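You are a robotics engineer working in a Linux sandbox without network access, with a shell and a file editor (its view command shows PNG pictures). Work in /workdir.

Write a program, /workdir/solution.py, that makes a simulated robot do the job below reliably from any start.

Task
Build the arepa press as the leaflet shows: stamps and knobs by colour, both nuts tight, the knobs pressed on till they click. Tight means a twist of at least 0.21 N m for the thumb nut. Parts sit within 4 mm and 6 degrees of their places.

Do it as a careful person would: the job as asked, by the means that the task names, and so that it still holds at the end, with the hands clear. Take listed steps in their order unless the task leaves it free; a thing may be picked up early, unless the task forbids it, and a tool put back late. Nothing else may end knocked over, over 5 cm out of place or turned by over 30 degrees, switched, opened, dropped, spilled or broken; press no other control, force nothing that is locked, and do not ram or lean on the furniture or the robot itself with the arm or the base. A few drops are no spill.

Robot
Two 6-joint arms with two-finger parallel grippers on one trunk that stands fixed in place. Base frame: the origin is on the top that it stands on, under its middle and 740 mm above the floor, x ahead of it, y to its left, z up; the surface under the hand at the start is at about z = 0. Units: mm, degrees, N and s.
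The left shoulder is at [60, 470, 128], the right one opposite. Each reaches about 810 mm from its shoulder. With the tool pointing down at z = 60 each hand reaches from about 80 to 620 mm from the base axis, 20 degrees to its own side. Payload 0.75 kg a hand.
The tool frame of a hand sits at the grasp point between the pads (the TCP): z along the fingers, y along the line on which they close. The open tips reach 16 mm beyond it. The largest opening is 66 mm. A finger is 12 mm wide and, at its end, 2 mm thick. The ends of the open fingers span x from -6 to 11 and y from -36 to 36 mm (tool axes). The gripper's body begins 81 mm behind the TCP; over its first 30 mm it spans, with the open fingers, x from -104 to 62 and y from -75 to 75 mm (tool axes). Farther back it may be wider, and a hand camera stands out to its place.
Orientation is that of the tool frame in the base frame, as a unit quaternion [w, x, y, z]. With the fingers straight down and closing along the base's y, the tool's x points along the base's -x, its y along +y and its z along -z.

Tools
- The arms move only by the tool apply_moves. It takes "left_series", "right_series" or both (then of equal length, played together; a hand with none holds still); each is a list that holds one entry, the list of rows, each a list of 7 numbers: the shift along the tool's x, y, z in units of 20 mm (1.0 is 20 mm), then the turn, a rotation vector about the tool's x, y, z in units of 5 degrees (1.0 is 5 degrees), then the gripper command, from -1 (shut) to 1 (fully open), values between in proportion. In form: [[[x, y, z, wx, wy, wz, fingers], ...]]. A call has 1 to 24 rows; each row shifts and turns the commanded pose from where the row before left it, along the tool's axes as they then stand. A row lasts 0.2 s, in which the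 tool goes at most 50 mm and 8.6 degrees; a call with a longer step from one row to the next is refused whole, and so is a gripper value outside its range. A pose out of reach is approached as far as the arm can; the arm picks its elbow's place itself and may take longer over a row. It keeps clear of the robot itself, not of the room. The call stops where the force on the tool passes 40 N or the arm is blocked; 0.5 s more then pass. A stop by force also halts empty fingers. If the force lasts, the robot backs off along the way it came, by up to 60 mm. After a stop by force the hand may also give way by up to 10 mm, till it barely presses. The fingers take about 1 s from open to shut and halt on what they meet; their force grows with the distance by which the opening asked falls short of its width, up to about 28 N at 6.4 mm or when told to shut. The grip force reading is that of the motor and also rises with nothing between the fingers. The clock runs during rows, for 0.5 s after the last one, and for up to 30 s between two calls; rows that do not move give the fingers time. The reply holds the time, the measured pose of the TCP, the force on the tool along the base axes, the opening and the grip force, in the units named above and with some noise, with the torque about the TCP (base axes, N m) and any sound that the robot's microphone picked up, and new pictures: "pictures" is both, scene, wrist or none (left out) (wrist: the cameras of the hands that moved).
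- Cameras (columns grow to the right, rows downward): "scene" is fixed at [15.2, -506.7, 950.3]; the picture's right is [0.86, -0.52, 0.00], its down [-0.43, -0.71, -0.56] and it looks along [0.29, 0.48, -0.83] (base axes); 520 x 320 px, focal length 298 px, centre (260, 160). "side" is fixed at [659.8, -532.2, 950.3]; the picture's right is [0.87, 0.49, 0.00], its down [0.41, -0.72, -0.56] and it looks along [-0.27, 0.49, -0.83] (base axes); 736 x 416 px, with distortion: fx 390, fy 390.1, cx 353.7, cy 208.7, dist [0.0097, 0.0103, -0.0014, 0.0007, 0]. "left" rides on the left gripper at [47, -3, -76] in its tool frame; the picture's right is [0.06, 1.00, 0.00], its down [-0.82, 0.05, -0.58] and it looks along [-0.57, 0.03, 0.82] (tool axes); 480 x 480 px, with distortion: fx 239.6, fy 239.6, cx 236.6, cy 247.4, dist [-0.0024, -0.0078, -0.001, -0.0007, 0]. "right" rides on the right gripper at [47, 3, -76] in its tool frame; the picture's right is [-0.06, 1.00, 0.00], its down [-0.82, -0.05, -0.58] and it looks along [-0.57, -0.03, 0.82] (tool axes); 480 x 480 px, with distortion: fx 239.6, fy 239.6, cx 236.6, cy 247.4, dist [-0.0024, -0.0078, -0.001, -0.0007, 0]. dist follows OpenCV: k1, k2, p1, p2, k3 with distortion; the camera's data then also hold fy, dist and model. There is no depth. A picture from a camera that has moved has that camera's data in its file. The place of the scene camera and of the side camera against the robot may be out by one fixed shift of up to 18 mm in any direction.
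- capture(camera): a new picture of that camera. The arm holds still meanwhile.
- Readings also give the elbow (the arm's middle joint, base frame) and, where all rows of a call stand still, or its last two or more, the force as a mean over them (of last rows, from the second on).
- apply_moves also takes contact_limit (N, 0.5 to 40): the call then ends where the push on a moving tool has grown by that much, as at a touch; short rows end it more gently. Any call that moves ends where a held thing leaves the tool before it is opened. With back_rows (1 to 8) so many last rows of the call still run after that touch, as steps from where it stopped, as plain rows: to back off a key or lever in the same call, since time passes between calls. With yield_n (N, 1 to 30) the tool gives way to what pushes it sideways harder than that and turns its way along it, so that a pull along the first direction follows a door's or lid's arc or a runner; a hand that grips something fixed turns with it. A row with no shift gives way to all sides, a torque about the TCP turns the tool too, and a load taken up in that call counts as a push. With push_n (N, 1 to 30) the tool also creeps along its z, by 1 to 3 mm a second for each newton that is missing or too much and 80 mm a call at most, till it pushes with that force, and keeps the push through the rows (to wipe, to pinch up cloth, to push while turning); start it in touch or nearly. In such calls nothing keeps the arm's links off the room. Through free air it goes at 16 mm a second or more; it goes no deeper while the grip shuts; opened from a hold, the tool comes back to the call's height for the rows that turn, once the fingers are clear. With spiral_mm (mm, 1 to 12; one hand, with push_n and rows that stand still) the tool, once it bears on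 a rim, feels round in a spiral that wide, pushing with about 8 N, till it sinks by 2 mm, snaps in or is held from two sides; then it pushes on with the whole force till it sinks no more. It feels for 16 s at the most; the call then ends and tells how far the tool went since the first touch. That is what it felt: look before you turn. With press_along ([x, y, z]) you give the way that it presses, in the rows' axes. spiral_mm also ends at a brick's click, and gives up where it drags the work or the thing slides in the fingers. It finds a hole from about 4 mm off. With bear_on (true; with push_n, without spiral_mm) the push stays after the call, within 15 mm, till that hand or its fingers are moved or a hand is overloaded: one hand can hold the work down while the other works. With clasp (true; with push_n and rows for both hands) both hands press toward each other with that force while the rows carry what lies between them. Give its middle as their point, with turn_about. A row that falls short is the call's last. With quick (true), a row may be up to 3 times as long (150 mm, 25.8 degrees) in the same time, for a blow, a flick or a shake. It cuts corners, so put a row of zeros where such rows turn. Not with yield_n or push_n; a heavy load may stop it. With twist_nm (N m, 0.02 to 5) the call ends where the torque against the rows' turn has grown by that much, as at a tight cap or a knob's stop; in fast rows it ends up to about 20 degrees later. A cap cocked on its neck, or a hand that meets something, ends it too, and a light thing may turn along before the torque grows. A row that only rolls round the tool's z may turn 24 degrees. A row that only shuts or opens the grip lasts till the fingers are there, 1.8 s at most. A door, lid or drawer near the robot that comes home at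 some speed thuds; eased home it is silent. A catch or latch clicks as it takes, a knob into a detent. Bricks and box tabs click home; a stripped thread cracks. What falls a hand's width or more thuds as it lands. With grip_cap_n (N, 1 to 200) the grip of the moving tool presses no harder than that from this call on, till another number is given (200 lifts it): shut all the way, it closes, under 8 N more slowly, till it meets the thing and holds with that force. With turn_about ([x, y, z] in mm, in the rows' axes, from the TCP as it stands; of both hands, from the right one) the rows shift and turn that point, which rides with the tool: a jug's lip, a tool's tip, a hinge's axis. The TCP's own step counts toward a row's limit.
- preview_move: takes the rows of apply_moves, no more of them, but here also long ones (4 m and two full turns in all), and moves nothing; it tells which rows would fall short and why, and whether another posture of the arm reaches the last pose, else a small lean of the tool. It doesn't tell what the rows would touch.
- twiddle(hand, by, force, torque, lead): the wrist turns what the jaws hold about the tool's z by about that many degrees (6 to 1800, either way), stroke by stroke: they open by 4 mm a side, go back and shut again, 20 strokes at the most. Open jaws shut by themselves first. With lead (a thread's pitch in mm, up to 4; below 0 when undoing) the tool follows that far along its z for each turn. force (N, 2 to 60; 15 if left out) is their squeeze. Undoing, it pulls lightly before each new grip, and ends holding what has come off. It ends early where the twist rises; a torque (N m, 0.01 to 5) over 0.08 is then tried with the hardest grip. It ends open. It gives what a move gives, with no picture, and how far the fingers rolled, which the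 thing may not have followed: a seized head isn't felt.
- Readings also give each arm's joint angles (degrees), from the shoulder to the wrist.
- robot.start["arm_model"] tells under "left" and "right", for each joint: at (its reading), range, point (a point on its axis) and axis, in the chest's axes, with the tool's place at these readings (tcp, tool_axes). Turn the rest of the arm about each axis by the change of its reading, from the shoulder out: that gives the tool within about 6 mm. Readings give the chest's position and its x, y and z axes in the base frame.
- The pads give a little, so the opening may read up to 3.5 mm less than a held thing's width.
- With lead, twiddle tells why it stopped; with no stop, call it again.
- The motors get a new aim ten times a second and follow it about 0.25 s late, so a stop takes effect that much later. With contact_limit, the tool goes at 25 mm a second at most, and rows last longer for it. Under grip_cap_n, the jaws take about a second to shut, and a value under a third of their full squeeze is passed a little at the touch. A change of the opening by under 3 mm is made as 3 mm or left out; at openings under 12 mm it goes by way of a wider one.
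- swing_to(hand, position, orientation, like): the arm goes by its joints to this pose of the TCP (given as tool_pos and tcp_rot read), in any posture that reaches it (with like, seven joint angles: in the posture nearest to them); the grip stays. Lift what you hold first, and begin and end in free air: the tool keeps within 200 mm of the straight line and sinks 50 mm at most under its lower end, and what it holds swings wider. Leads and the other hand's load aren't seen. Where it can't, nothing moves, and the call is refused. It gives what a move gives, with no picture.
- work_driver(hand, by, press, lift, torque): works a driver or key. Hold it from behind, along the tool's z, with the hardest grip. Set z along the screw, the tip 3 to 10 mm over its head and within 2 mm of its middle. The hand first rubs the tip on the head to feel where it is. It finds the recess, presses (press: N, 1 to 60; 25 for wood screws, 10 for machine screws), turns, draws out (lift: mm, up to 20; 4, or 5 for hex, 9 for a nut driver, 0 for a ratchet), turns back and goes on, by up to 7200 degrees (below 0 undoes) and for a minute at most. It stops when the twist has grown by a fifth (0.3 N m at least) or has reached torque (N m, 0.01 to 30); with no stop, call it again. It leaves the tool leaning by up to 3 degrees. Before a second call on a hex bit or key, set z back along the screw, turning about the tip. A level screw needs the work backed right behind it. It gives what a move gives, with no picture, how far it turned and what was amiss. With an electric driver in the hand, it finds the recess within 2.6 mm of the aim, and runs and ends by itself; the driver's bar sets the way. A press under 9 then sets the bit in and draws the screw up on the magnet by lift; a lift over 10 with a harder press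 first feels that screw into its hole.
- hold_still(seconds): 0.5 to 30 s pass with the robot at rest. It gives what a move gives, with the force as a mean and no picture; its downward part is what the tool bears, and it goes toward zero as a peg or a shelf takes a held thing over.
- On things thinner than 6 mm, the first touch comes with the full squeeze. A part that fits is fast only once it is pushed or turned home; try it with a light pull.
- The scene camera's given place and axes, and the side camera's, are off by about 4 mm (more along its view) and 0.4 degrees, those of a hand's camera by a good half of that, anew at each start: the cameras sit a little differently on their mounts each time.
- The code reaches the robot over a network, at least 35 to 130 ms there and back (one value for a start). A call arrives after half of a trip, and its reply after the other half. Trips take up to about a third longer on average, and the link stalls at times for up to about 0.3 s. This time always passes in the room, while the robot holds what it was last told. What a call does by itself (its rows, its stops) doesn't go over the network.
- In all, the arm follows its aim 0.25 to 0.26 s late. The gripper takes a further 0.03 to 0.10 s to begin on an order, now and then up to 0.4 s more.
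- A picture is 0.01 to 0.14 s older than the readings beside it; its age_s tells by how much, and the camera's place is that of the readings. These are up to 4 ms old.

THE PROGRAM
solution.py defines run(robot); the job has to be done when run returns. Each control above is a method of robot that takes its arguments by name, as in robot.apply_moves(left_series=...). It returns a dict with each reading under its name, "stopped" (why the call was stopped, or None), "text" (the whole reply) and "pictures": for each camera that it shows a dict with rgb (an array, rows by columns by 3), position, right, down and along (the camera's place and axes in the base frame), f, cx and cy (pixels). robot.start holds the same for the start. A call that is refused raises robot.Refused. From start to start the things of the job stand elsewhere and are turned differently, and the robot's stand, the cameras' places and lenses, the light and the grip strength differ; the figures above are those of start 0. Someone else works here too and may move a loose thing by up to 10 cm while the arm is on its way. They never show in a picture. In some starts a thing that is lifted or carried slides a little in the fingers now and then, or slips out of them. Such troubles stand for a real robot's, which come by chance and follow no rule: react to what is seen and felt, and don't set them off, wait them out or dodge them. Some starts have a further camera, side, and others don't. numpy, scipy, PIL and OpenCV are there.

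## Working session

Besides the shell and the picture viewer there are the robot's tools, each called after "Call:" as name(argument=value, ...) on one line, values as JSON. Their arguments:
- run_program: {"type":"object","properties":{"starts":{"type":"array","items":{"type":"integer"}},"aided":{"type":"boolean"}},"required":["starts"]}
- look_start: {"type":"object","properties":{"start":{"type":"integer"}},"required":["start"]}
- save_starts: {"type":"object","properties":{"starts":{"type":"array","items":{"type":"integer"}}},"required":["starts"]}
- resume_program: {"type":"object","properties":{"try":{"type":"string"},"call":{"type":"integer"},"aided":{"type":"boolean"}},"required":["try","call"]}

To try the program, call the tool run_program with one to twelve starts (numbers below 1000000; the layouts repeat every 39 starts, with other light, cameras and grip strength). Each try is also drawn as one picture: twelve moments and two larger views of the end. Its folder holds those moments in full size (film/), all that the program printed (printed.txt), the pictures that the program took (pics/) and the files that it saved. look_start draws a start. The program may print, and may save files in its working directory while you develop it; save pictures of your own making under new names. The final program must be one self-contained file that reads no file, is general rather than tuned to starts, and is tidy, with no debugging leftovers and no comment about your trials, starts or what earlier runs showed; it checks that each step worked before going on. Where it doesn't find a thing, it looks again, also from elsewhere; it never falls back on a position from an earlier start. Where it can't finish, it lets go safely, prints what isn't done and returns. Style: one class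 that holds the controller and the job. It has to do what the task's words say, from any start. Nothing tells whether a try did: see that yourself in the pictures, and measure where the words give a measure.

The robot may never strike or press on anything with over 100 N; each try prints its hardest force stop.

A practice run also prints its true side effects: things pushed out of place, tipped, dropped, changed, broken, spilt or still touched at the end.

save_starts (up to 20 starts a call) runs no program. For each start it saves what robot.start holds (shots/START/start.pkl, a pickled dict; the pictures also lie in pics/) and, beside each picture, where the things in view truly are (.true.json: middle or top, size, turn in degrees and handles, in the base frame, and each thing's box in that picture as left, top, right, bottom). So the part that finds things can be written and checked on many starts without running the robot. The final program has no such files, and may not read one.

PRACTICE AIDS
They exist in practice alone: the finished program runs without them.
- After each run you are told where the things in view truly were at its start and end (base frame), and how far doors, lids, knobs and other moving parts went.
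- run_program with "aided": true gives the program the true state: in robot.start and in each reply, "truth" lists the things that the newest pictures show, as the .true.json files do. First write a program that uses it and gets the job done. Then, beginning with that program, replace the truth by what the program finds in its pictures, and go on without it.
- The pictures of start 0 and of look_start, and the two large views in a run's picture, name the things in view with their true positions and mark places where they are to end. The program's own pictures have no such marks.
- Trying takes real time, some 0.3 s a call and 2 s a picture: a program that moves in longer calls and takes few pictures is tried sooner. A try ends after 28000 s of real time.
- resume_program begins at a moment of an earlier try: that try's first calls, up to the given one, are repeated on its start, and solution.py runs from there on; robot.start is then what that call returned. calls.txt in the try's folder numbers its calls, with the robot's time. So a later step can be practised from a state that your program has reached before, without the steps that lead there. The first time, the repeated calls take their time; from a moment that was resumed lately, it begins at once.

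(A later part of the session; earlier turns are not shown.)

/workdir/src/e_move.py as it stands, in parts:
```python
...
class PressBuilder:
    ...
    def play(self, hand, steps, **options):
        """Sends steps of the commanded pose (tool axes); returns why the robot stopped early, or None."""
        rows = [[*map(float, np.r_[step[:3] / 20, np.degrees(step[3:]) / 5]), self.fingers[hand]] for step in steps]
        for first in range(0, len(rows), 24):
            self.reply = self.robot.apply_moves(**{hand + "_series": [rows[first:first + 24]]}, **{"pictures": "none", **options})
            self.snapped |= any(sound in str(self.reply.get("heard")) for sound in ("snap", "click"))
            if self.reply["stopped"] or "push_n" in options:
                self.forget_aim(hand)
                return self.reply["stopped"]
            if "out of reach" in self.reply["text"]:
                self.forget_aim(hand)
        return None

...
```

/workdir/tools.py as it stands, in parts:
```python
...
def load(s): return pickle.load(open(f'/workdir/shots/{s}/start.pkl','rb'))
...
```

Call:
run_program(starts=[12,13,14,15,16,17,18,19,20,21,22,23], aided=true)

```text
start 12: the program ran to its end; ended at 351 s after 162 calls; force stops 0; side effects: none; picture: runs/018_start12/film.png
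truly, at the start (base frame, mm): arepa press bed middle [418.0, -120.0, 52.0], turned -90.0 degrees; mould ring middle [442.0, -557.0, 14.0], turned -38.0 degrees; yellow dough stamp middle [288.0, -562.0, 56.0], turned -52.0 degrees; mould ring middle [229.0, 146.0, 14.0], turned -144.0 degrees; red dough stamp middle [197.0, 279.0, 56.0], turned 133.0 degrees; mould ring middle [270.0, -416.0, 14.0], turned 64.0 degrees; green dough stamp middle [380.0, -387.0, 56.0], turned 39.0 degrees; mould ring middle [407.0, 139.0, 14.0], turned -101.0 degrees; blue dough stamp middle [367.0, 228.0, 56.0], turned 43.0 degrees; guide bridge middle [210.0, -101.0, 14.0], turned 78.0 degrees; spacer sleeve middle [327.0, 66.0, 28.0], turned 6.0 degrees; spacer sleeve middle [464.0, -453.0, 28.0], turned 175.0 degrees; yellow palm knob middle [520.0, 214.0, 15.0], turned -92.0 degrees; red palm knob middle [627.0, -489.0, 15.0], turned -35.0 degrees; green palm knob middle [672.0, 158.0, 15.0], turned -105.0 degrees; blue palm knob middle [473.0, -373.0, 15.0], turned -86.0 degrees
truly, at the end (base frame, mm): arepa press bed middle [418.0, -120.0, 52.0], turned -90.0 degrees; mould ring middle [442.0, -557.0, 14.0], turned -38.0 degrees; yellow dough stamp middle [288.0, -562.0, 56.0], turned -52.0 degrees; mould ring middle [421.0, -12.0, 29.0], turned -166.0 degrees; red dough stamp middle [197.0, 279.0, 56.0], turned 133.0 degrees; mould ring middle [270.0, -416.0, 14.0], turned 64.0 degrees; green dough stamp middle [380.0, -387.0, 56.0], turned 39.0 degrees; mould ring middle [483.0, 103.0, 14.0], turned -94.0 degrees; blue dough stamp middle [367.0, 228.0, 56.0], turned 43.0 degrees; guide bridge middle [210.0, -101.0, 14.0], turned 78.0 degrees; spacer sleeve middle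 [327.0, 66.0, 28.0], turned 6.0 degrees; spacer sleeve middle [464.0, -453.0, 28.0], turned 175.0 degrees; yellow palm knob middle [520.0, 214.0, 15.0], turned -92.0 degrees; red palm knob middle [627.0, -489.0, 15.0], turned -35.0 degrees; green palm knob middle [672.0, 158.0, 15.0], turned -105.0 degrees; blue palm knob middle [473.0, -373.0, 15.0], turned -86.0 degrees
failed in step 1 ValueError('dropped')

start 13: the program ran to its end; ended at 1122 s after 534 calls; force stops 0; side effects: none; picture: runs/018_start13/film.png
truly, at the start (base frame, mm): arepa press bed middle [411.0, -42.0, 52.0], turned -94.0 degrees; mould ring middle [213.0, -363.0, 14.0], turned 50.0 degrees; yellow dough stamp middle [388.0, -296.0, 56.0], turned 11.0 degrees; mould ring middle [621.0, 312.0, 14.0], turned -40.0 degrees; red dough stamp middle [273.0, 411.0, 56.0], turned 40.0 degrees; mould ring middle [294.0, -459.0, 14.0], turned -78.0 degrees; green dough stamp middle [478.0, -416.0, 56.0], turned 171.0 degrees; mould ring middle [219.0, 242.0, 14.0], turned 8.0 degrees; blue dough stamp middle [571.0, 222.0, 56.0], turned 171.0 degrees; guide bridge middle [231.0, -134.0, 14.0], turned 67.0 degrees; spacer sleeve middle [555.0, -59.0, 28.0], turned 135.0 degrees; spacer sleeve middle [492.0, -306.0, 28.0], turned -94.0 degrees; yellow palm knob middle [526.0, 374.0, 15.0], turned -71.0 degrees; red palm knob middle [576.0, -375.0, 15.0], turned 142.0 degrees; green palm knob middle [473.0, 187.0, 15.0], turned -80.0 degrees; blue palm knob middle [596.0, -270.0, 15.0], turned 130.0 degrees
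truly, at the end (base frame, mm): arepa press bed middle [410.0, -41.0, 52.0], turned -94.0 degrees; mould ring middle [410.0, -78.0, 29.0], turned 61.0 degrees; yellow dough stamp middle [419.0, 65.0, 71.0], turned 113.0 degrees; mould ring middle [419.0, 65.0, 29.0], turned 18.0 degrees; red dough stamp middle [414.0, -5.0, 71.0], turned 1.0 degrees; mould ring middle [406.0, -149.0, 29.0], turned -34.0 degrees; green dough stamp middle [410.0, -78.0, 71.0], turned -147.0 degrees; mould ring middle [415.0, -5.0, 29.0], turned -5.0 degrees; blue dough stamp middle [405.0, -150.0, 71.0], turned 57.0 degrees; guide bridge middle [412.0, -42.0, 82.0], turned 86.0 degrees; spacer sleeve middle [422.0, 121.0, 48.0], turned 174.0 degrees; spacer sleeve middle [402.0, -202.0, 49.0], turned -44.0 degrees; yellow palm knob middle [526.0, 374.0, 15.0], turned -71.0 degrees; red palm knob middle [576.0, -375.0, 15.0], turned 142.0 degrees; green palm knob middle [473.0, 187.0, 15.0], turned -80.0 degrees; blue palm knob middle [596.0, -270.0, 15.0], turned 130.0 degrees
failed in step 11 ValueError('dropped')

start 14: the program ran to its end; ended at 1758 s after 732 calls; force stops 19, the hardest at 45 N; side effects: none; picture: runs/018_start14/film.png
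truly, at the start (base frame, mm): arepa press bed middle [394.0, -23.0, 52.0], turned -91.0 degrees; mould ring middle [125.0, -76.0, 14.0], turned -46.0 degrees; yellow dough stamp middle [211.0, -399.0, 56.0], turned -46.0 degrees; mould ring middle [201.0, 287.0, 14.0], turned 125.0 degrees; red dough stamp middle [341.0, 318.0, 56.0], turned 52.0 degrees; mould ring middle [427.0, -267.0, 14.0], turned -106.0 degrees; green dough stamp middle [441.0, -498.0, 56.0], turned -176.0 degrees; mould ring middle [121.0, 60.0, 14.0], turned 144.0 degrees; blue dough stamp middle [324.0, 415.0, 56.0], turned -84.0 degrees; guide bridge middle [291.0, -17.0, 18.0], turned -92.0 degrees; spacer sleeve middle [535.0, 103.0, 28.0], turned 76.0 degrees; spacer sleeve middle [147.0, -182.0, 28.0], turned -174.0 degrees; yellow palm knob middle [402.0, 207.0, 15.0], turned -11.0 degrees; red palm knob middle [647.0, -348.0, 15.0], turned 91.0 degrees; green palm knob middle [497.0, 160.0, 15.0], turned -64.0 degrees; blue palm knob middle [509.0, -210.0, 15.0], turned 141.0 degrees
truly, at the end (base frame, mm): arepa press bed middle [399.0, -13.0, 52.0], turned -93.0 degrees; mould ring middle [399.0, -50.0, 29.0], turned -75.0 degrees; yellow dough stamp middle [405.0, 94.0, 71.0], turned 13.0 degrees; mould ring middle [405.0, 95.0, 29.0], turned 126.0 degrees; red dough stamp middle [403.0, 23.0, 71.0], turned 22.0 degrees; mould ring middle [397.0, -121.0, 29.0], turned -25.0 degrees; green dough stamp middle [400.0, -50.0, 71.0], turned -120.0 degrees; mould ring middle [402.0, 22.0, 29.0], turned -177.0 degrees; blue dough stamp middle [397.0, -121.0, 71.0], turned -180.0 degrees; guide bridge middle [401.0, -14.0, 82.0], turned -93.0 degrees; spacer sleeve middle [408.0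, 149.0, 49.0], turned 52.0 degrees; spacer sleeve middle [393.0, -175.0, 49.0], turned -179.0 degrees; yellow palm knob middle [402.0, 207.0, 15.0], turned -11.0 degrees; red palm knob middle [647.0, -348.0, 15.0], turned 91.0 degrees; green palm knob middle [497.0, 160.0, 15.0], turned -64.0 degrees; blue palm knob middle [509.0, -210.0, 15.0], turned 141.0 degrees
failed in step 11 RuntimeError('the nut could not be fitted')

start 15: the program ran to its end; ended at 335 s after 152 calls; force stops 0; side effects: none; picture: runs/018_start15/film.png
truly, at the start (base frame, mm): arepa press bed middle [423.0, -145.0, 52.0], turned -90.0 degrees; mould ring middle [410.0, -580.0, 14.0], turned 172.0 degrees; yellow dough stamp middle [221.0, -415.0, 56.0], turned 0.0 degrees; mould ring middle [262.0, 314.0, 14.0], turned -76.0 degrees; red dough stamp middle [358.0, 94.0, 56.0], turned 60.0 degrees; mould ring middle [229.0, -524.0, 14.0], turned -87.0 degrees; green dough stamp middle [447.0, -488.0, 56.0], turned -110.0 degrees; mould ring middle [263.0, 78.0, 14.0], turned 146.0 degrees; blue dough stamp middle [362.0, 257.0, 56.0], turned 61.0 degrees; guide bridge middle [214.0, -167.0, 14.0], turned 124.0 degrees; spacer sleeve middle [586.0, 136.0, 28.0], turned 18.0 degrees; spacer sleeve middle [323.0, -398.0, 28.0], turned -51.0 degrees; yellow palm knob middle [482.0, 100.0, 15.0], turned 129.0 degrees; red palm knob middle [673.0, -424.0, 15.0], turned -34.0 degrees; green palm knob middle [662.0, 133.0, 15.0], turned -58.0 degrees; blue palm knob middle [522.0, -347.0, 15.0], turned -151.0 degrees
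truly, at the end (base frame, mm): arepa press bed middle [423.0, -145.0, 52.0], turned -90.0 degrees; mould ring middle [410.0, -580.0, 14.0], turned 172.0 degrees; yellow dough stamp middle [221.0, -415.0, 56.0], turned 0.0 degrees; mould ring middle [208.0, -2.0, 14.0], turned -82.0 degrees; red dough stamp middle [358.0, 94.0, 56.0], turned 60.0 degrees; mould ring middle [229.0, -524.0, 14.0], turned -87.0 degrees; green dough stamp middle [447.0, -488.0, 56.0], turned -110.0 degrees; mould ring middle [246.0, 103.0, 14.0], turned 149.0 degrees; blue dough stamp middle [362.0, 257.0, 56.0], turned 61.0 degrees; guide bridge middle [214.0, -167.0, 14.0], turned 124.0 degrees; spacer sleeve middle [586.0, 136.0, 28.0], turned 18.0 degrees; spacer sleeve middle [323.0, -398.0, 28.0], turned -51.0 degrees; yellow palm knob middle [482.0, 100.0, 15.0], turned 129.0 degrees; red palm knob middle [673.0, -424.0, 15.0], turned -34.0 degrees; green palm knob middle [662.0, 133.0, 15.0], turned -58.0 degrees; blue palm knob middle [522.0, -347.0, 15.0], turned -151.0 degrees
failed in step 0 ValueError('dropped')

start 16: the program ran to its end; ended at 278 s after 132 calls; force stops 0; side effects: none; picture: runs/018_start16/film.png
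truly, at the start (base frame, mm): arepa press bed middle [384.0, -125.0, 52.0], turned -90.0 degrees; mould ring middle [553.0, -298.0, 14.0], turned -105.0 degrees; yellow dough stamp middle [141.0, -339.0, 56.0], turned -136.0 degrees; mould ring middle [119.0, 102.0, 14.0], turned 100.0 degrees; red dough stamp middle [281.0, 123.0, 56.0], turned -93.0 degrees; mould ring middle [379.0, -400.0, 14.0], turned -30.0 degrees; green dough stamp middle [510.0, -522.0, 56.0], turned 31.0 degrees; mould ring middle [357.0, 176.0, 14.0], turned -78.0 degrees; blue dough stamp middle [408.0, 268.0, 56.0], turned -13.0 degrees; guide bridge middle [199.0, -117.0, 12.0], turned 63.0 degrees; spacer sleeve middle [653.0, 237.0, 28.0], turned -110.0 degrees; spacer sleeve middle [434.0, -479.0, 28.0], turned 111.0 degrees; yellow palm knob middle [533.0, 204.0, 15.0], turned 160.0 degrees; red palm knob middle [579.0, -447.0, 15.0], turned -110.0 degrees; green palm knob middle [527.0, 93.0, 15.0], turned -178.0 degrees; blue palm knob middle [477.0, -405.0, 15.0], turned -95.0 degrees
truly, at the end (base frame, mm): 
failed in step 0 ValueError('dropped')

start 17: the program ran to its end; ended at 734 s after 343 calls; force stops 0; side effects: none; picture: runs/018_start17/film.png
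truly, at the start (base frame, mm): arepa press bed middle [417.0, -145.0, 52.0], turned -88.0 degrees; mould ring middle [266.0, -250.0, 14.0], turned 172.0 degrees; yellow dough stamp middle [305.0, -462.0, 56.0], turned 164.0 degrees; mould ring middle [315.0, 224.0, 14.0], turned -27.0 degrees; red dough stamp middle [386.0, 111.0, 56.0], turned -11.0 degrees; mould ring middle [356.0, -378.0, 14.0], turned 11.0 degrees; green dough stamp middle [398.0, -527.0, 56.0], turned -8.0 degrees; mould ring middle [290.0, 114.0, 14.0], turned -164.0 degrees; blue dough stamp middle [400.0, 225.0, 56.0], turned 25.0 degrees; guide bridge middle [162.0, -150.0, 6.0], turned -100.0 degrees; spacer sleeve middle [610.0, 147.0, 28.0], turned -155.0 degrees; spacer sleeve middle [560.0, -329.0, 28.0], turned -160.0 degrees; yellow palm knob middle [547.0, 252.0, 15.0], turned 165.0 degrees; red palm knob middle [569.0, -502.0, 15.0], turned 136.0 degrees; green palm knob middle [492.0, 135.0, 15.0], turned -115.0 degrees; blue palm knob middle [498.0, -425.0, 15.0], turned -120.0 degrees
truly, at the end (base frame, mm): arepa press bed middle [417.0, -145.0, 52.0], turned -88.0 degrees; mould ring middle [420.0, -182.0, 29.0], turned -178.0 degrees; yellow dough stamp middle [416.0, -37.0, 71.0], turned -145.0 degrees; mould ring middle [418.0, -109.0, 29.0], turned -77.0 degrees; red dough stamp middle [419.0, -109.0, 71.0], turned -50.0 degrees; mould ring middle [424.0, -253.0, 29.0], turned 53.0 degrees; green dough stamp middle [421.0, -182.0, 71.0], turned 41.0 degrees; mould ring middle [416.0, -37.0, 29.0], turned 176.0 degrees; blue dough stamp middle [281.0, 19.0, 56.0], turned -13.0 degrees; guide bridge middle [162.0, -150.0, 6.0], turned -100.0 degrees; spacer sleeve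 middle [610.0, 147.0, 28.0], turned -155.0 degrees; spacer sleeve middle [560.0, -329.0, 28.0], turned -160.0 degrees; yellow palm knob middle [547.0, 252.0, 15.0], turned 165.0 degrees; red palm knob middle [569.0, -502.0, 15.0], turned 136.0 degrees; green palm knob middle [492.0, 135.0, 15.0], turned -115.0 degrees; blue palm knob middle [498.0, -425.0, 15.0], turned -120.0 degrees
failed in step 7 ValueError('dropped')

start 18: the program ran to its end; ended at 310 s after 135 calls; force stops 0; side effects: none; picture: runs/018_start18/film.png
truly, at the start (base frame, mm): arepa press bed middle [415.0, -134.0, 52.0], turned -89.0 degrees; mould ring middle [260.0, -324.0, 14.0], turned -3.0 degrees; yellow dough stamp middle [325.0, -417.0, 56.0], turned 140.0 degrees; mould ring middle [320.0, 118.0, 14.0], turned -114.0 degrees; red dough stamp middle [224.0, 227.0, 56.0], turned -166.0 degrees; mould ring middle [168.0, -351.0, 14.0], turned 176.0 degrees; green dough stamp middle [358.0, -529.0, 56.0], turned 153.0 degrees; mould ring middle [490.0, 214.0, 14.0], turned 171.0 degrees; blue dough stamp middle [422.0, 355.0, 56.0], turned -136.0 degrees; guide bridge middle [183.0, -57.0, 6.0], turned -95.0 degrees; spacer sleeve middle [557.0, 82.0, 28.0], turned -12.0 degrees; spacer sleeve middle [504.0, -343.0, 28.0], turned -12.0 degrees; yellow palm knob middle [608.0, 141.0, 15.0], turned -115.0 degrees; red palm knob middle [454.0, -414.0, 15.0], turned -132.0 degrees; green palm knob middle [399.0, 150.0, 15.0], turned -106.0 degrees; blue palm knob middle [545.0, -411.0, 15.0], turned -93.0 degrees
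truly, at the end (base frame, mm): arepa press bed middle [415.0, -134.0, 52.0], turned -89.0 degrees; mould ring middle [260.0, -324.0, 14.0], turned -3.0 degrees; yellow dough stamp middle [325.0, -417.0, 56.0], turned 140.0 degrees; mould ring middle [240.0, 134.0, 14.0], turned -143.0 degrees; red dough stamp middle [224.0, 227.0, 56.0], turned -166.0 degrees; mould ring middle [168.0, -351.0, 14.0], turned 176.0 degrees; green dough stamp middle [358.0, -529.0, 56.0], turned 153.0 degrees; mould ring middle [277.0, 31.0, 14.0], turned 136.0 degrees; blue dough stamp middle [422.0, 355.0, 56.0], turned -136.0 degrees; guide bridge middle [183.0, -57.0, 6.0], turned -95.0 degrees; spacer sleeve middle [557.0, 82.0, 28.0], turned -12.0 degrees; spacer sleeve middle [504.0, -343.0, 28.0], turned -12.0 degrees; yellow palm knob middle [608.0, 141.0, 15.0], turned -115.0 degrees; red palm knob middle [454.0, -414.0, 15.0], turned -132.0 degrees; green palm knob middle [399.0, 150.0, 15.0], turned -106.0 degrees; blue palm knob middle [545.0, -411.0, 15.0], turned -93.0 degrees
failed in step 0 RuntimeError('the ring could not be fitted')

start 19: the program ran to its end; ended at 1464 s after 685 calls; force stops 2, the hardest at 42 N; side effects: none; picture: runs/018_start19/film.png
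truly, at the start (base frame, mm): arepa press bed middle [404.0, -80.0, 52.0], turned -93.0 degrees; mould ring middle [339.0, -362.0, 14.0], turned 123.0 degrees; yellow dough stamp middle [336.0, -463.0, 56.0], turned 11.0 degrees; mould ring middle [240.0, 297.0, 14.0], turned 8.0 degrees; red dough stamp middle [479.0, 189.0, 56.0], turned -151.0 degrees; mould ring middle [160.0, -328.0, 14.0], turned -121.0 degrees; green dough stamp middle [436.0, -456.0, 56.0], turned 34.0 degrees; mould ring middle [381.0, 164.0, 14.0], turned -97.0 degrees; blue dough stamp middle [390.0, 306.0, 56.0], turned -79.0 degrees; guide bridge middle [135.0, 13.0, 6.0], turned -91.0 degrees; spacer sleeve middle [261.0, 224.0, 28.0], turned 113.0 degrees; spacer sleeve middle [568.0, -244.0, 28.0], turned -178.0 degrees; yellow palm knob middle [562.0, 316.0, 15.0], turned -88.0 degrees; red palm knob middle [548.0, -419.0, 15.0], turned -143.0 degrees; green palm knob middle [628.0, 146.0, 15.0], turned -79.0 degrees; blue palm knob middle [517.0, -284.0, 15.0], turned 98.0 degrees
truly, at the end (base frame, mm): arepa press bed middle [401.0, -78.0, 52.0], turned -92.0 degrees; mould ring middle [400.0, -186.0, 29.0], turned 136.0 degrees; yellow dough stamp middle [408.0, 29.0, 71.0], turned 66.0 degrees; mould ring middle [408.0, 29.0, 29.0], turned 78.0 degrees; red dough stamp middle [405.0, -43.0, 71.0], turned 174.0 degrees; mould ring middle [402.0, -115.0, 29.0], turned -115.0 degrees; green dough stamp middle [402.0, -115.0, 71.0], turned 80.0 degrees; mould ring middle [405.0, -43.0, 29.0], turned -110.0 degrees; blue dough stamp middle [400.0, -186.0, 71.0], turned -156.0 degrees; guide bridge middle [403.0, -79.0, 82.0], turned -92.0 degrees; spacer sleeve middle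 [409.0, 83.0, 48.0], turned 95.0 degrees; spacer sleeve middle [397.0, -240.0, 48.0], turned -151.0 degrees; yellow palm knob middle [408.0, 29.0, 130.0], turned -123.0 degrees; red palm knob middle [405.0, -43.0, 130.0], turned -97.0 degrees; green palm knob middle [402.0, -115.0, 130.0], turned -147.0 degrees; blue palm knob middle [400.0, -186.0, 130.0], turned 118.0 degrees
all steps done

start 20: the program ran to its end; ended at 1560 s after 723 calls; force stops 12, the hardest at 40 N; side effects: none; picture: runs/018_start20/film.png
truly, at the start (base frame, mm): arepa press bed middle [407.0, -96.0, 52.0], turned -89.0 degrees; mould ring middle [170.0, -239.0, 14.0], turned 152.0 degrees; yellow dough stamp middle [275.0, -388.0, 56.0], turned 84.0 degrees; mould ring middle [254.0, 215.0, 14.0], turned 82.0 degrees; red dough stamp middle [332.0, 353.0, 56.0], turned 19.0 degrees; mould ring middle [372.0, -592.0, 14.0], turned 114.0 degrees; green dough stamp middle [426.0, -387.0, 56.0], turned 66.0 degrees; mould ring middle [112.0, 84.0, 14.0], turned -168.0 degrees; blue dough stamp middle [358.0, 148.0, 56.0], turned -113.0 degrees; guide bridge middle [279.0, -75.0, 18.0], turned -92.0 degrees; spacer sleeve middle [649.0, 112.0, 28.0], turned -103.0 degrees; spacer sleeve middle [566.0, -205.0, 28.0], turned -164.0 degrees; yellow palm knob middle [464.0, 206.0, 15.0], turned -13.0 degrees; red palm knob middle [557.0, -536.0, 15.0], turned -66.0 degrees; green palm knob middle [511.0, 94.0, 15.0], turned -31.0 degrees; blue palm knob middle [521.0, -295.0, 15.0], turned -139.0 degrees
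truly, at the end (base frame, mm): arepa press bed middle [407.0, -95.0, 52.0], turned -91.0 degrees; mould ring middle [408.0, -131.0, 29.0], turned 143.0 degrees; yellow dough stamp middle [411.0, 13.0, 71.0], turned 127.0 degrees; mould ring middle [410.0, -59.0, 29.0], turned 42.0 degrees; red dough stamp middle [410.0, -59.0, 71.0], turned -59.0 degrees; mould ring middle [409.0, -203.0, 29.0], turned 178.0 degrees; green dough stamp middle [408.0, -131.0, 71.0], turned 94.0 degrees; mould ring middle [410.0, 13.0, 29.0], turned 134.0 degrees; blue dough stamp middle [408.0, -202.0, 71.0], turned 150.0 degrees; guide bridge middle [410.0, -95.0, 82.0], turned -91.0 degrees; spacer sleeve middle [411.0, 67.0, 48.0], turned -121.0 degrees; spacer sleeve middle [407.0, -257.0, 48.0], turned -142.0 degrees; yellow palm knob middle [411.0, 13.0, 130.0], turned -34.0 degrees; red palm knob middle [410.0, -59.0, 130.0], turned -7.0 degrees; green palm knob middle [408.0, -131.0, 130.0], turned -114.0 degrees; blue palm knob middle [408.0, -202.0, 130.0], turned -122.0 degrees
all steps done

start 21: the program ran to its end; ended at 1871 s after 887 calls; force stops 0; side effects: none; picture: runs/018_start21/film.png
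truly, at the start (base frame, mm): arepa press bed middle [415.0, -15.0, 52.0], turned -88.0 degrees; mould ring middle [146.0, -325.0, 14.0], turned 112.0 degrees; yellow dough stamp middle [287.0, -451.0, 56.0], turned 118.0 degrees; mould ring middle [491.0, 268.0, 14.0], turned -79.0 degrees; red dough stamp middle [384.0, 219.0, 56.0], turned -159.0 degrees; mould ring middle [205.0, -81.0, 14.0], turned 154.0 degrees; green dough stamp middle [416.0, -341.0, 56.0], turned 168.0 degrees; mould ring middle [107.0, 99.0, 14.0], turned -164.0 degrees; blue dough stamp middle [311.0, 361.0, 56.0], turned -103.0 degrees; guide bridge middle [294.0, -165.0, 18.0], turned -90.0 degrees; spacer sleeve middle [260.0, 282.0, 28.0], turned 142.0 degrees; spacer sleeve middle [566.0, -469.0, 28.0], turned -65.0 degrees; yellow palm knob middle [522.0, 357.0, 15.0], turned 81.0 degrees; red palm knob middle [573.0, -226.0, 15.0], turned -28.0 degrees; green palm knob middle [566.0, 276.0, 15.0], turned 106.0 degrees; blue palm knob middle [428.0, -252.0, 15.0], turned -100.0 degrees
truly, at the end (base frame, mm): arepa press bed middle [415.0, -15.0, 52.0], turned -88.0 degrees; mould ring middle [422.0, -122.0, 29.0], turned 114.0 degrees; yellow dough stamp middle [412.0, 93.0, 71.0], turned -147.0 degrees; mould ring middle [411.0, 93.0, 29.0], turned -75.0 degrees; red dough stamp middle [415.0, 21.0, 71.0], turned -175.0 degrees; mould ring middle [418.0, -51.0, 29.0], turned 130.0 degrees; green dough stamp middle [418.0, -51.0, 71.0], turned -161.0 degrees; mould ring middle [415.0, 21.0, 29.0], turned -132.0 degrees; blue dough stamp middle [421.0, -122.0, 71.0], turned 176.0 degrees; guide bridge middle [416.0, -15.0, 82.0], turned -88.0 degrees; spacer sleeve middle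 [409.0, 147.0, 48.0], turned 112.0 degrees; spacer sleeve middle [423.0, -177.0, 49.0], turned 2.0 degrees; yellow palm knob middle [522.0, 357.0, 15.0], turned 81.0 degrees; red palm knob middle [573.0, -226.0, 15.0], turned -28.0 degrees; green palm knob middle [566.0, 276.0, 15.0], turned 106.0 degrees; blue palm knob middle [428.0, -252.0, 15.0], turned -100.0 degrees
failed in step 12 RuntimeError('the nut could not be fitted')

start 22: the program ran to its end; ended at 185 s after 84 calls; force stops 0; side effects: none; picture: runs/018_start22/film.png
truly, at the start (base frame, mm): arepa press bed middle [421.0, -120.0, 52.0], turned -89.0 degrees; mould ring middle [358.0, -513.0, 14.0], turned 18.0 degrees; yellow dough stamp middle [156.0, -361.0, 56.0], turned -44.0 degrees; mould ring middle [251.0, 105.0, 14.0], turned 26.0 degrees; red dough stamp middle [317.0, 270.0, 56.0], turned -103.0 degrees; mould ring middle [603.0, -542.0, 14.0], turned -33.0 degrees; green dough stamp middle [412.0, -427.0, 56.0], turned -74.0 degrees; mould ring middle [653.0, 62.0, 14.0], turned -54.0 degrees; blue dough stamp middle [495.0, 262.0, 56.0], turned -44.0 degrees; guide bridge middle [146.0, -130.0, 6.0], turned -97.0 degrees; spacer sleeve middle [217.0, -78.0, 28.0], turned -51.0 degrees; spacer sleeve middle [520.0, -552.0, 28.0], turned 58.0 degrees; yellow palm knob middle [498.0, 172.0, 15.0], turned -12.0 degrees; red palm knob middle [519.0, -471.0, 15.0], turned -92.0 degrees; green palm knob middle [410.0, 165.0, 15.0], turned 137.0 degrees; blue palm knob middle [484.0, -358.0, 15.0], turned 154.0 degrees
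truly, at the end (base frame, mm): arepa press bed middle [421.0, -120.0, 52.0], turned -89.0 degrees; mould ring middle [358.0, -513.0, 14.0], turned 18.0 degrees; yellow dough stamp middle [156.0, -361.0, 56.0], turned -44.0 degrees; mould ring middle [423.0, -13.0, 29.0], turned 1.0 degrees; red dough stamp middle [317.0, 270.0, 56.0], turned -103.0 degrees; mould ring middle [603.0, -542.0, 14.0], turned -33.0 degrees; green dough stamp middle [412.0, -427.0, 56.0], turned -74.0 degrees; mould ring middle [653.0, 62.0, 14.0], turned -54.0 degrees; blue dough stamp middle [495.0, 262.0, 56.0], turned -44.0 degrees; guide bridge middle [146.0, -130.0, 6.0], turned -97.0 degrees; spacer sleeve middle [217.0, -78.0, 28.0], turned -51.0 degrees; spacer sleeve middle [520.0, -552.0, 28.0], turned 58.0 degrees; yellow palm knob middle [498.0, 172.0, 15.0], turned -12.0 degrees; red palm knob middle [519.0, -471.0, 15.0], turned -92.0 degrees; green palm knob middle [410.0, 165.0, 15.0], turned 137.0 degrees; blue palm knob middle [484.0, -358.0, 15.0], turned 154.0 degrees
failed in step 1 RuntimeError('the ring could not be fitted')

start 23: the program ran to its end; ended at 1320 s after 645 calls; force stops 0; side effects: none; picture: runs/018_start23/film.png
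truly, at the start (base frame, mm): arepa press bed middle [376.0, -131.0, 52.0], turned -88.0 degrees; mould ring middle [145.0, -317.0, 14.0], turned 51.0 degrees; yellow dough stamp middle [243.0, -281.0, 56.0], turned -97.0 degrees; mould ring middle [263.0, 86.0, 14.0], turned -168.0 degrees; red dough stamp middle [133.0, 210.0, 56.0], turned 22.0 degrees; mould ring middle [516.0, -256.0, 14.0], turned -102.0 degrees; green dough stamp middle [363.0, -530.0, 56.0], turned -150.0 degrees; mould ring middle [588.0, 208.0, 14.0], turned -163.0 degrees; blue dough stamp middle [315.0, 208.0, 56.0], turned 174.0 degrees; guide bridge middle [148.0, -44.0, 6.0], turned 96.0 degrees; spacer sleeve middle [527.0, 49.0, 28.0], turned 157.0 degrees; spacer sleeve middle [540.0, -460.0, 28.0], turned -89.0 degrees; yellow palm knob middle [499.0, 306.0, 15.0], turned 120.0 degrees; red palm knob middle [444.0, -426.0, 15.0], turned -55.0 degrees; green palm knob middle [507.0, 109.0, 15.0], turned -36.0 degrees; blue palm knob middle [610.0, -400.0, 15.0], turned -93.0 degrees
truly, at the end (base frame, mm): arepa press bed middle [371.0, -132.0, 52.0], turned -90.0 degrees; mould ring middle [374.0, -240.0, 29.0], turned 38.0 degrees; yellow dough stamp middle [372.0, -24.0, 71.0], turned -88.0 degrees; mould ring middle [372.0, -25.0, 29.0], turned 178.0 degrees; red dough stamp middle [373.0, -96.0, 71.0], turned 1.0 degrees; mould ring middle [373.0, -168.0, 29.0], turned -99.0 degrees; green dough stamp middle [374.0, -168.0, 71.0], turned -96.0 degrees; mould ring middle [372.0, -96.0, 29.0], turned 169.0 degrees; blue dough stamp middle [375.0, -240.0, 71.0], turned 112.0 degrees; guide bridge middle [373.0, -132.0, 82.0], turned 90.0 degrees; spacer sleeve middle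 [371.0, 31.0, 48.0], turned 145.0 degrees; spacer sleeve middle [374.0, -293.0, 48.0], turned -32.0 degrees; yellow palm knob middle [499.0, 306.0, 15.0], turned 120.0 degrees; red palm knob middle [444.0, -426.0, 15.0], turned -55.0 degrees; green palm knob middle [507.0, 109.0, 15.0], turned -36.0 degrees; blue palm knob middle [610.0, -400.0, 15.0], turned -93.0 degrees
failed in step 12 ValueError('dropped')
```

```bash
cd /workdir && for s in 12 13 15 16 17 23; do echo "== $s"; grep -B7 -m1 DROP runs/018_start$s/notes.txt | grep -v -e line_up -e "before grip" | sed 's/  */ /g; s/apply_moves //; s/; the commanded.*//' | cut -c1-150; done; python - <<'E'
import pickle,numpy as np
np.set_printoptions(suppress=True,precision=1,linewidth=200)
for s in (12,13,15,16,17,23):
    st,L=pickle.load(open(f'runs/018_start{s}/log.pkl','rb'))
    for i,(k,a,o) in enumerate(L):
        if o['stopped'] and 'left the tool' in o['stopped']:
            h='left' if 'left_series' in a else 'right'
            print(s,i+1,o['stopped'][:18],'rows',len(a[h+'_series'][0]),'from',L[i-1][2][h+'_tool_pos'],'to',o[h+'_tool_pos'],'dt',round(o['time_s']-L[i-1][2]['time_s'],1),o.get('heard'))
E
```

```text
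== 12
 94 refind [ 0.1 -0.7 -0.6] 64 0.91
 98 gripped 55.0 32.5
 !! 100 stopped in row 7 (left hand): the held thing left the tool
 100 TROUBLE the left hand was stopped on its way: stopped in row 7 (left hand): the held thing left the tool
 100 DROP ring [494.8 113.9 167.7]
== 13
 466 refind [0.3 3. 1.9] 79 0.8
 470 gripped 27.8 32.4
 !! 472 stopped in row 3 (left hand): the held thing left the tool
 472 TROUBLE the left hand was stopped on its way: stopped in row 3 (left hand): the held thing left the tool
 472 DROP nut [416.5 125. 183.7]
== 15
 81 refind [ 0.1 0.1 -1.3] 64 1.0
 83 refind [-0. 0.3 0.1] 64 0.88
 86 gripped 54.5 32.7
 !! 88 stopped in row 7 (right hand): the held thing left the tool
 88 TROUBLE the right hand was stopped on its way: stopped in row 7 (right hand): the held thing left the tool
 88 DROP ring [272.8 83.2 156.5]
== 16
 63 refind [ 0.4 -0. -0.6] 64 0.98
 67 gripped 54.9 32.9
 !! 69 stopped in row 6 (left hand): the held thing left the tool
 69 TROUBLE the left hand was stopped on its way: stopped in row 6 (left hand): the held thing left the tool
 69 DROP ring [350.3 178.5 163.1]
== 17
 277 refind [-0. 0.2 0.9] 63 1.0
 281 gripped 8.8 33.5
 !! 283 stopped in row 5 (right hand): the held thing left the tool
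 283 TROUBLE the right hand was stopped on its way: stopped in row 5 (right hand): the held thing left the tool
 283 DROP stamp [278. 10.7 212.1]
== 23
 581 gripped 29.4 32.7
 !! 583 stopped in row 3 (right hand): the held thing left the tool
 583 TROUBLE the right hand was stopped on its way: stopped in row 3 (right hand): the held thing left the tool
 583 DROP nut [ 369.9 -292.5 175.9]
12 100 stopped in row 7 ( rows 24 from [496.6, 120.9, 35.2] to [493.7, 120.3, 166.0] dt 2.6 None
13 472 stopped in row 3 ( rows 11 from [420.1, 119.5, 117.0] to [417.6, 119.4, 183.8] dt 1.5 None
15 88 stopped in row 7 ( rows 24 from [268.8, 82.7, 43.7] to [272.8, 84.8, 154.4] dt 2.1 None
16 69 stopped in row 6 ( rows 24 from [357.5, 169.0, 41.6] to [355.7, 169.5, 160.2] dt 2.4 None
17 283 stopped in row 5 ( rows 24 from [272.0, 22.9, 104.8] to [271.0, 20.0, 211.6] dt 2.4 None
23 583 stopped in row 3 ( rows 11 from [375.0, -291.9, 116.6] to [374.0, -291.7, 174.4] dt 1.6 None
```

```bash
cd /workdir && for s in 18 22; do echo "== $s"; sed 's/  */ /g; s/apply_moves //; s/; the commanded.*//' runs/018_start$s/notes.txt | grep -v -e line_up -e "before grip" -e File -e '^ *[~^]' | cut -c1-150 | head -48; done
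```

```text
== 18
 60 found 17 True 21
 60 STATE 0 t 122.9 real 126
 60 PLAN ring None -108.0 [491.9 211.2 0. ] left 0 4.4 False
 62 refind [-0.4 -0.1 -0.6] 64 0.97
 64 refind [0.3 0.3 0.8] 64 0.92
 68 gripped 55.3 24.1
 72 hold 116 0.85 [-0. -0.1 -1.1 -0.1 0.7 0. ]
 76 PLAN ring None -108.0 [321.5 116.2 0. ] right 28 3.1 True
 81 refind [-0.5 -0.5 0.2] 64 1.0
 83 refind [-0.5 -0.6 1.1] 64 0.97
 88 gripped 4.5 24.5
 91 PLAN ring None -108.0 [320.6 115.1 1.2] right 28 3.1 True
 93 refind [ 1.9 1.6 -1.1] 64 0.06
 97 PLAN ring None -108.0 [289.9 120.3 0. ] right 20 2.9 True
 101 refind [0.2 0.1 0.5] 64 1.0
 103 refind [-0.3 -0. -0.2] 64 0.89
 107 gripped 3.1 24.0
 110 PLAN ring None -108.0 [289.8 120.4 0.2] right 20 3.0 True
 112 refind [-4.4 0.1 -0.3] 64 0.08
 116 PLAN ring None -108.0 [267.4 129.6 0. ] right 20 3.1 True
 120 refind [-0.2 0.7 0.2] 64 1.0
 122 refind [-0.3 -0.1 0.4] 64 0.89
 126 gripped 3.8 23.8
 129 PLAN ring None -108.0 [266.9 130.2 0.7] right 28 3.1 True
 131 refind [-0.2 0.4 -0.7] 64 0.06
Traceback (most recent call last):
RuntimeError: the ring could not be fitted
== 22
 59 found 17 True 21
 59 STATE 0 t 122.4 real 126
 59 PLAN ring None -108.0 [253.2 105.6 0. ] right 20 1.6 True
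 64 refind [-0.1 0.3 0. ] 64 1.0
 66 refind [-0.4 -0.1 0.7] 64 0.84
 70 gripped 55.1 26.3
 74 bed 73 0.89 [-0.1 -0.4 0.7 -0. 0.3 -0.3]
 74 hold 114 0.85 [-1.4 -0.3 1.1 -0.1 -1.6 0. ]
 74 est [-2.6 1.6 53.4] true [-0.9 1.9 55. ] tilt 1 
 77 lined [-1.2 1.5 27.2]
 78 sunk [-0.3 0.3 16.3] [-7.2, -8.9, 3.3]
 79 down [-0.7 2.3 15.3] [6.0, 6.8, 1.7]
 80 wiggled [-1.2 2.5 12.7] [10.9, 12.7, 6.4]
 84 bed 107 0.82 [-0.3 0.1 0. 0. 0. -0.1]
 84 home 114 0.68 [ 0.8 -0.2 -1. ] 3.61
 84 est [ 0.8 0.6 27.9] true [ 1.1 1.9 29. ] tilt 0 
 84 STATE 1 t 184.9 real 186
 84 TROUBLE no way was found to carry the ring
 84 TROUBLE no way was found to carry the ring
 84 TROUBLE no way was found to carry the ring
 84 TROUBLE no way was found to carry the ring
 84 TROUBLE no way was found to carry the ring
 84 TROUBLE no way was found to carry the ring
 84 TROUBLE no way was found to carry the ring
Traceback (most recent call last):
RuntimeError: the ring could not be fitted
```

```bash
cd /workdir && grep -e '^   8[3-8] ' -e '^   10[3-7] ' runs/018_start18/notes.txt | sed 's/  */ /g'; f(){ echo "== $1"; sed -n "/STATE $2 t/,\$p" runs/018_start$1/notes.txt | grep -v -e line_up -e "before grip" -e File -e '^ *[~^]' -e refind -e ' twist ' -e 'torque grew' | sed 's/  */ /g; s/apply_moves //; s/; the commanded.*//' | cut -c1-140 | head -$3; }; f 13 11 30; f 23 12 28; f 14 11 40; f 21 12 36
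```

```text
 83 refind [-0.5 -0.6 1.1] 64 0.97
 85 line_up [3.1 0.6 0. ] [-0.2 -0.3 -0.2 -0.2 -0.4 0.2]
 86 line_up [ 2. -2.5 0. ] [-0.2 -0.3 -0.2 -0.4 0.7 0.3]
 87 line_up [ 1.1 -0.6 0. ] [-0.1 -0.1 -0.4 -0.1 0.5 0.1]
 87 before grip [ 1.3 -0.1 3.3 -0. -0.1 -0.1]
 88 gripped 4.5 24.5
 103 refind [-0.3 -0. -0.2] 64 0.89
 105 line_up [2.1 0.4 0. ] [-0.1 -0.1 -0.4 -0.2 0.1 0.2]
 106 line_up [1.3 0.3 0. ] [-0.1 -0. -0.3 0.1 0.1 -0. ]
 106 before grip [ 1.4 0.7 2.5 0.3 -0. -0.1]
 107 gripped 3.1 24.0
== 13
 381 STATE 11 t 790.5 real 920
 381 PLAN nut None -162.0 [571.4 60.3 0. ] left 28 3.4 True
 389 gripped 27.8 33.3
 392 bed 166 0.91 [ 0.1 0.3 -0.1 -0.1 0.2 -0.1]
 392 hold 68 0.79 [-0.9 0. 1.4 0.2 0.2 -0. ]
 396 lined [ 0.3 0.3 110.5]
 397 sunk [-0.3 0.5 94.9] [-1.5, -0.3, 2.2]
 403 nut 101 0.9 [-161. -0.6 96.2]
 407 stroke 331.18 29.6 False
 410 nut 109 0.8 [-160.7 -0.1 95.5]
 415 stroke 331.52 27.8 False
 418 nut 110 0.76 [-160.8 -0.3 94.6]
 423 stroke 331.88 30.0 False
 426 nut 112 0.68 [-160.5 -0.1 93.6]
 431 stroke 331.79 28.1 False
 434 nut 110 0.7 [-160.7 -0.2 92.5]
 440 stroke 331.52 29.6 False
 443 nut 110 0.7 [-160.5 -0.2 91.5]
 449 stroke 331.66 28.9 False
 452 nut 110 0.69 [-160.4 -0.2 90.4]
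 459 stroke 183.39 27.8 True
 463 nut 219 0.4 [-160.8 -0.9 89.9]
 463 TROUBLE the nut is not on its post
 463 PLAN nut None -162.0 [421.2 120.1 89.7] left 0 0.3 True
 466 bed 106 0.97 [-0.3 0.2 0. -0.1 0. 0. ]
 470 gripped 27.8 32.4
 !! 472 stopped in row 3 (left hand): the held thing left the tool
 472 TROUBLE the left hand was stopped on its way: stopped in row 3 (left hand): the held thing left the tool
 472 DROP nut [416.5 125. 183.7]
 473 STATE 50 t 1002.7 real 1297
== 23
 480 STATE 12 t 965.4 real 1370
 480 PLAN nut None 162.0 [ 525.4 -160.3 0. ] right 10 0.4 True
 489 gripped 28.3 33.3
 492 bed 125 0.92 [-0.1 -1.8 0.7 0.2 0. 0. ]
 492 hold 73 0.84 [-0.6 -0.1 0.8 0.1 0.5 -0. ]
 499 lined [ 0.9 -0.3 108.4]
 500 sunk [ 0.9 -0.3 104.9] [-13.4, -7.7, 16.8]
 !! 501 the right tool went since the first touch: [-0.2, 3.0, -9.4] stopped in row 2 (right hand): it sank and bears again, or is held from
 501 spiral [-1.7 -0.6 95.5] [0.4, 1.1, 4.5]
 507 nut 102 0.75 [162.1 0.6 96.2]
 513 stroke 331.65 29.4 False
 516 nut 112 0.73 [162.4 1. 95.3]
 520 stroke 331.29 29.4 False
 523 nut 111 0.74 [162.3 1.4 94.8]
 530 stroke 331.8 28.0 False
 533 nut 110 0.66 [162.4 1.1 93.6]
 539 stroke 331.69 29.7 False
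 542 nut 110 0.64 [162.2 1.6 92.7]
 547 stroke 331.91 29.0 False
 550 nut 111 0.64 [161.9 1.8 92. ]
 555 stroke 331.88 28.0 False
 558 nut 111 0.6 [162.1 1.7 90.5]
 570 stroke 209.72 27.6 True
 574 nut 217 0.44 [162. -0. 88.2]
 574 TROUBLE the nut is not on its post
 574 PLAN nut None 162.0 [ 381.8 -292.4 89.8] right 0 0.2 True
 576 bed 102 0.94 [-0.5 0.3 0.4 -0. 0. -0. ]
 581 gripped 29.4 32.7
== 14
 345 STATE 11 t 726.5 real 827
 345 PLAN nut None -162.0 [553.4 -16.1 0. ] left 35 7.1 True
 355 gripped 30.0 33.0
 358 bed 162 0.92 [ 0. 0.2 0.5 0. 0.1 -0.1]
 358 hold 71 0.83 [-2.6 0.1 3.9 -0.1 1.5 0. ]
 359 lined [ 0.3 0. 110.7]
 360 sunk [ 0.2 0.8 101.8] [-3.1, 4.9, 5.6]
 !! 361 the left tool went since the first touch: [1.6, -1.7, -2.1]
 361 spiral [ 3. 3.3 92.9] [-12.6, 16.3, 14.6]
 367 nut 13 1.0 [-162.8 -0.5 95.5]
 !! 369 stopped in row 3 (left hand): the force on the tool passed its limit at 40 N (the readings are from after the stop)
 !! 370 stopped in row 4 (left hand): the force on the tool passed its limit at 40 N (the readings are from after the stop)
 !! 371 stopped in row 5 (left hand): the force on the tool passed its limit at 40 N (the readings are from after the stop)
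 !! 372 stopped in row 5 (left hand): the force on the tool passed its limit at 40 N (the readings are from after the stop)
 !! 373 stopped in row 5 (left hand): the force on the tool passed its limit at 40 N (the readings are from after the stop)
 !! 374 stopped in row 5 (left hand): the force on the tool passed its limit at 40 N (the readings are from after the stop)
 !! 375 stopped in row 5 (left hand): the force on the tool passed its limit at 40 N (the readings are from after the stop)
 376 stroke 0.0 0.0 False
 379 nut 61 0.1 [-167.3 3.5 95.6]
 379 TROUBLE the nut is not on its post
 379 PLAN nut None -162.0 [399.4 138.7 95.5] left 0 0.0 True
 382 bed 111 0.1 [ 0.2 0.4 -0.4 0.1 -0. -0. ]
 382 BED MOVED [ 8.9 -2.4 1.6] -4.19
 451 PLAN nut None -162.0 [541.8 -93.4 0. ] right 20 5.6 False
 460 gripped 29.8 32.8
 464 hold 76 0.78 [ 0.5 -0.2 -1. 0. 1. -0. ]
 468 PLAN nut None -162.0 [211.7 2.5 0. ] left 0 0.0 True
 478 gripped 30.0 32.9
 481 bed 99 0.13 [-0.3 0.1 -0.2 0. 0. 0. ]
 483 bed 174 0.26 [ 0.8 -0.9 0.7 -0.1 -0.1 0. ]
 483 BED MOVED [11.3 7.9 -0.5] -4.04
 485 bed 108 0.95 [-1.2 -0.2 -0.7 -0.2 0.1 -0.1]
 485 hold 78 0.55 [ 1.8 0.1 -2.4 0. 0.4 -0. ]
 491 lined [ 1.4 0.4 115.6]
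 492 sunk [ 2. 1.5 110.6] [-7.1, 3.8, 28.5]
 !! 493 the left tool went since the first touch: [-1.4, 2.5, -1.2]
 493 spiral [ -1.2 -0.9 109.1] [13.2, -6.2, 19.5]
 496 bed 92 0.98 [-1.1 -0.3 -0.3 -0.1 0. -0.1]
 496 hold 79 0.76 [ 1.3 0.2 -6.1 -0.2 -0.7 -0. ]
 !! 500 stopped in row 8 (left hand): the force on the tool passed its limit at 40 N (the readings are from after the stop)
== 21
 435 STATE 12 t 915.4 real 1154
 435 PLAN nut None 162.0 [564.4 -32.5 0. ] right 28 4.6 True
 444 gripped 17.3 33.1
 447 PLAN nut None 162.0 [564.1 -33. 0.4] right 28 4.6 True
 518 PLAN nut None 162.0 [565.6 -32.8 0. ] right 28 4.8 True
 593 PLAN nut None 162.0 [565.4 -32.8 0. ] right 28 4.8 True
 666 PLAN nut None 162.0 [565.9 -32.7 0. ] right 28 4.9 True
 739 PLAN nut None 162.0 [566. -33.4 0. ] right 28 4.9 True
 812 PLAN nut None 162.0 [566.3 -33.8 0. ] right 28 4.9 True
Traceback (most recent call last):
RuntimeError: the nut could not be fitted
```

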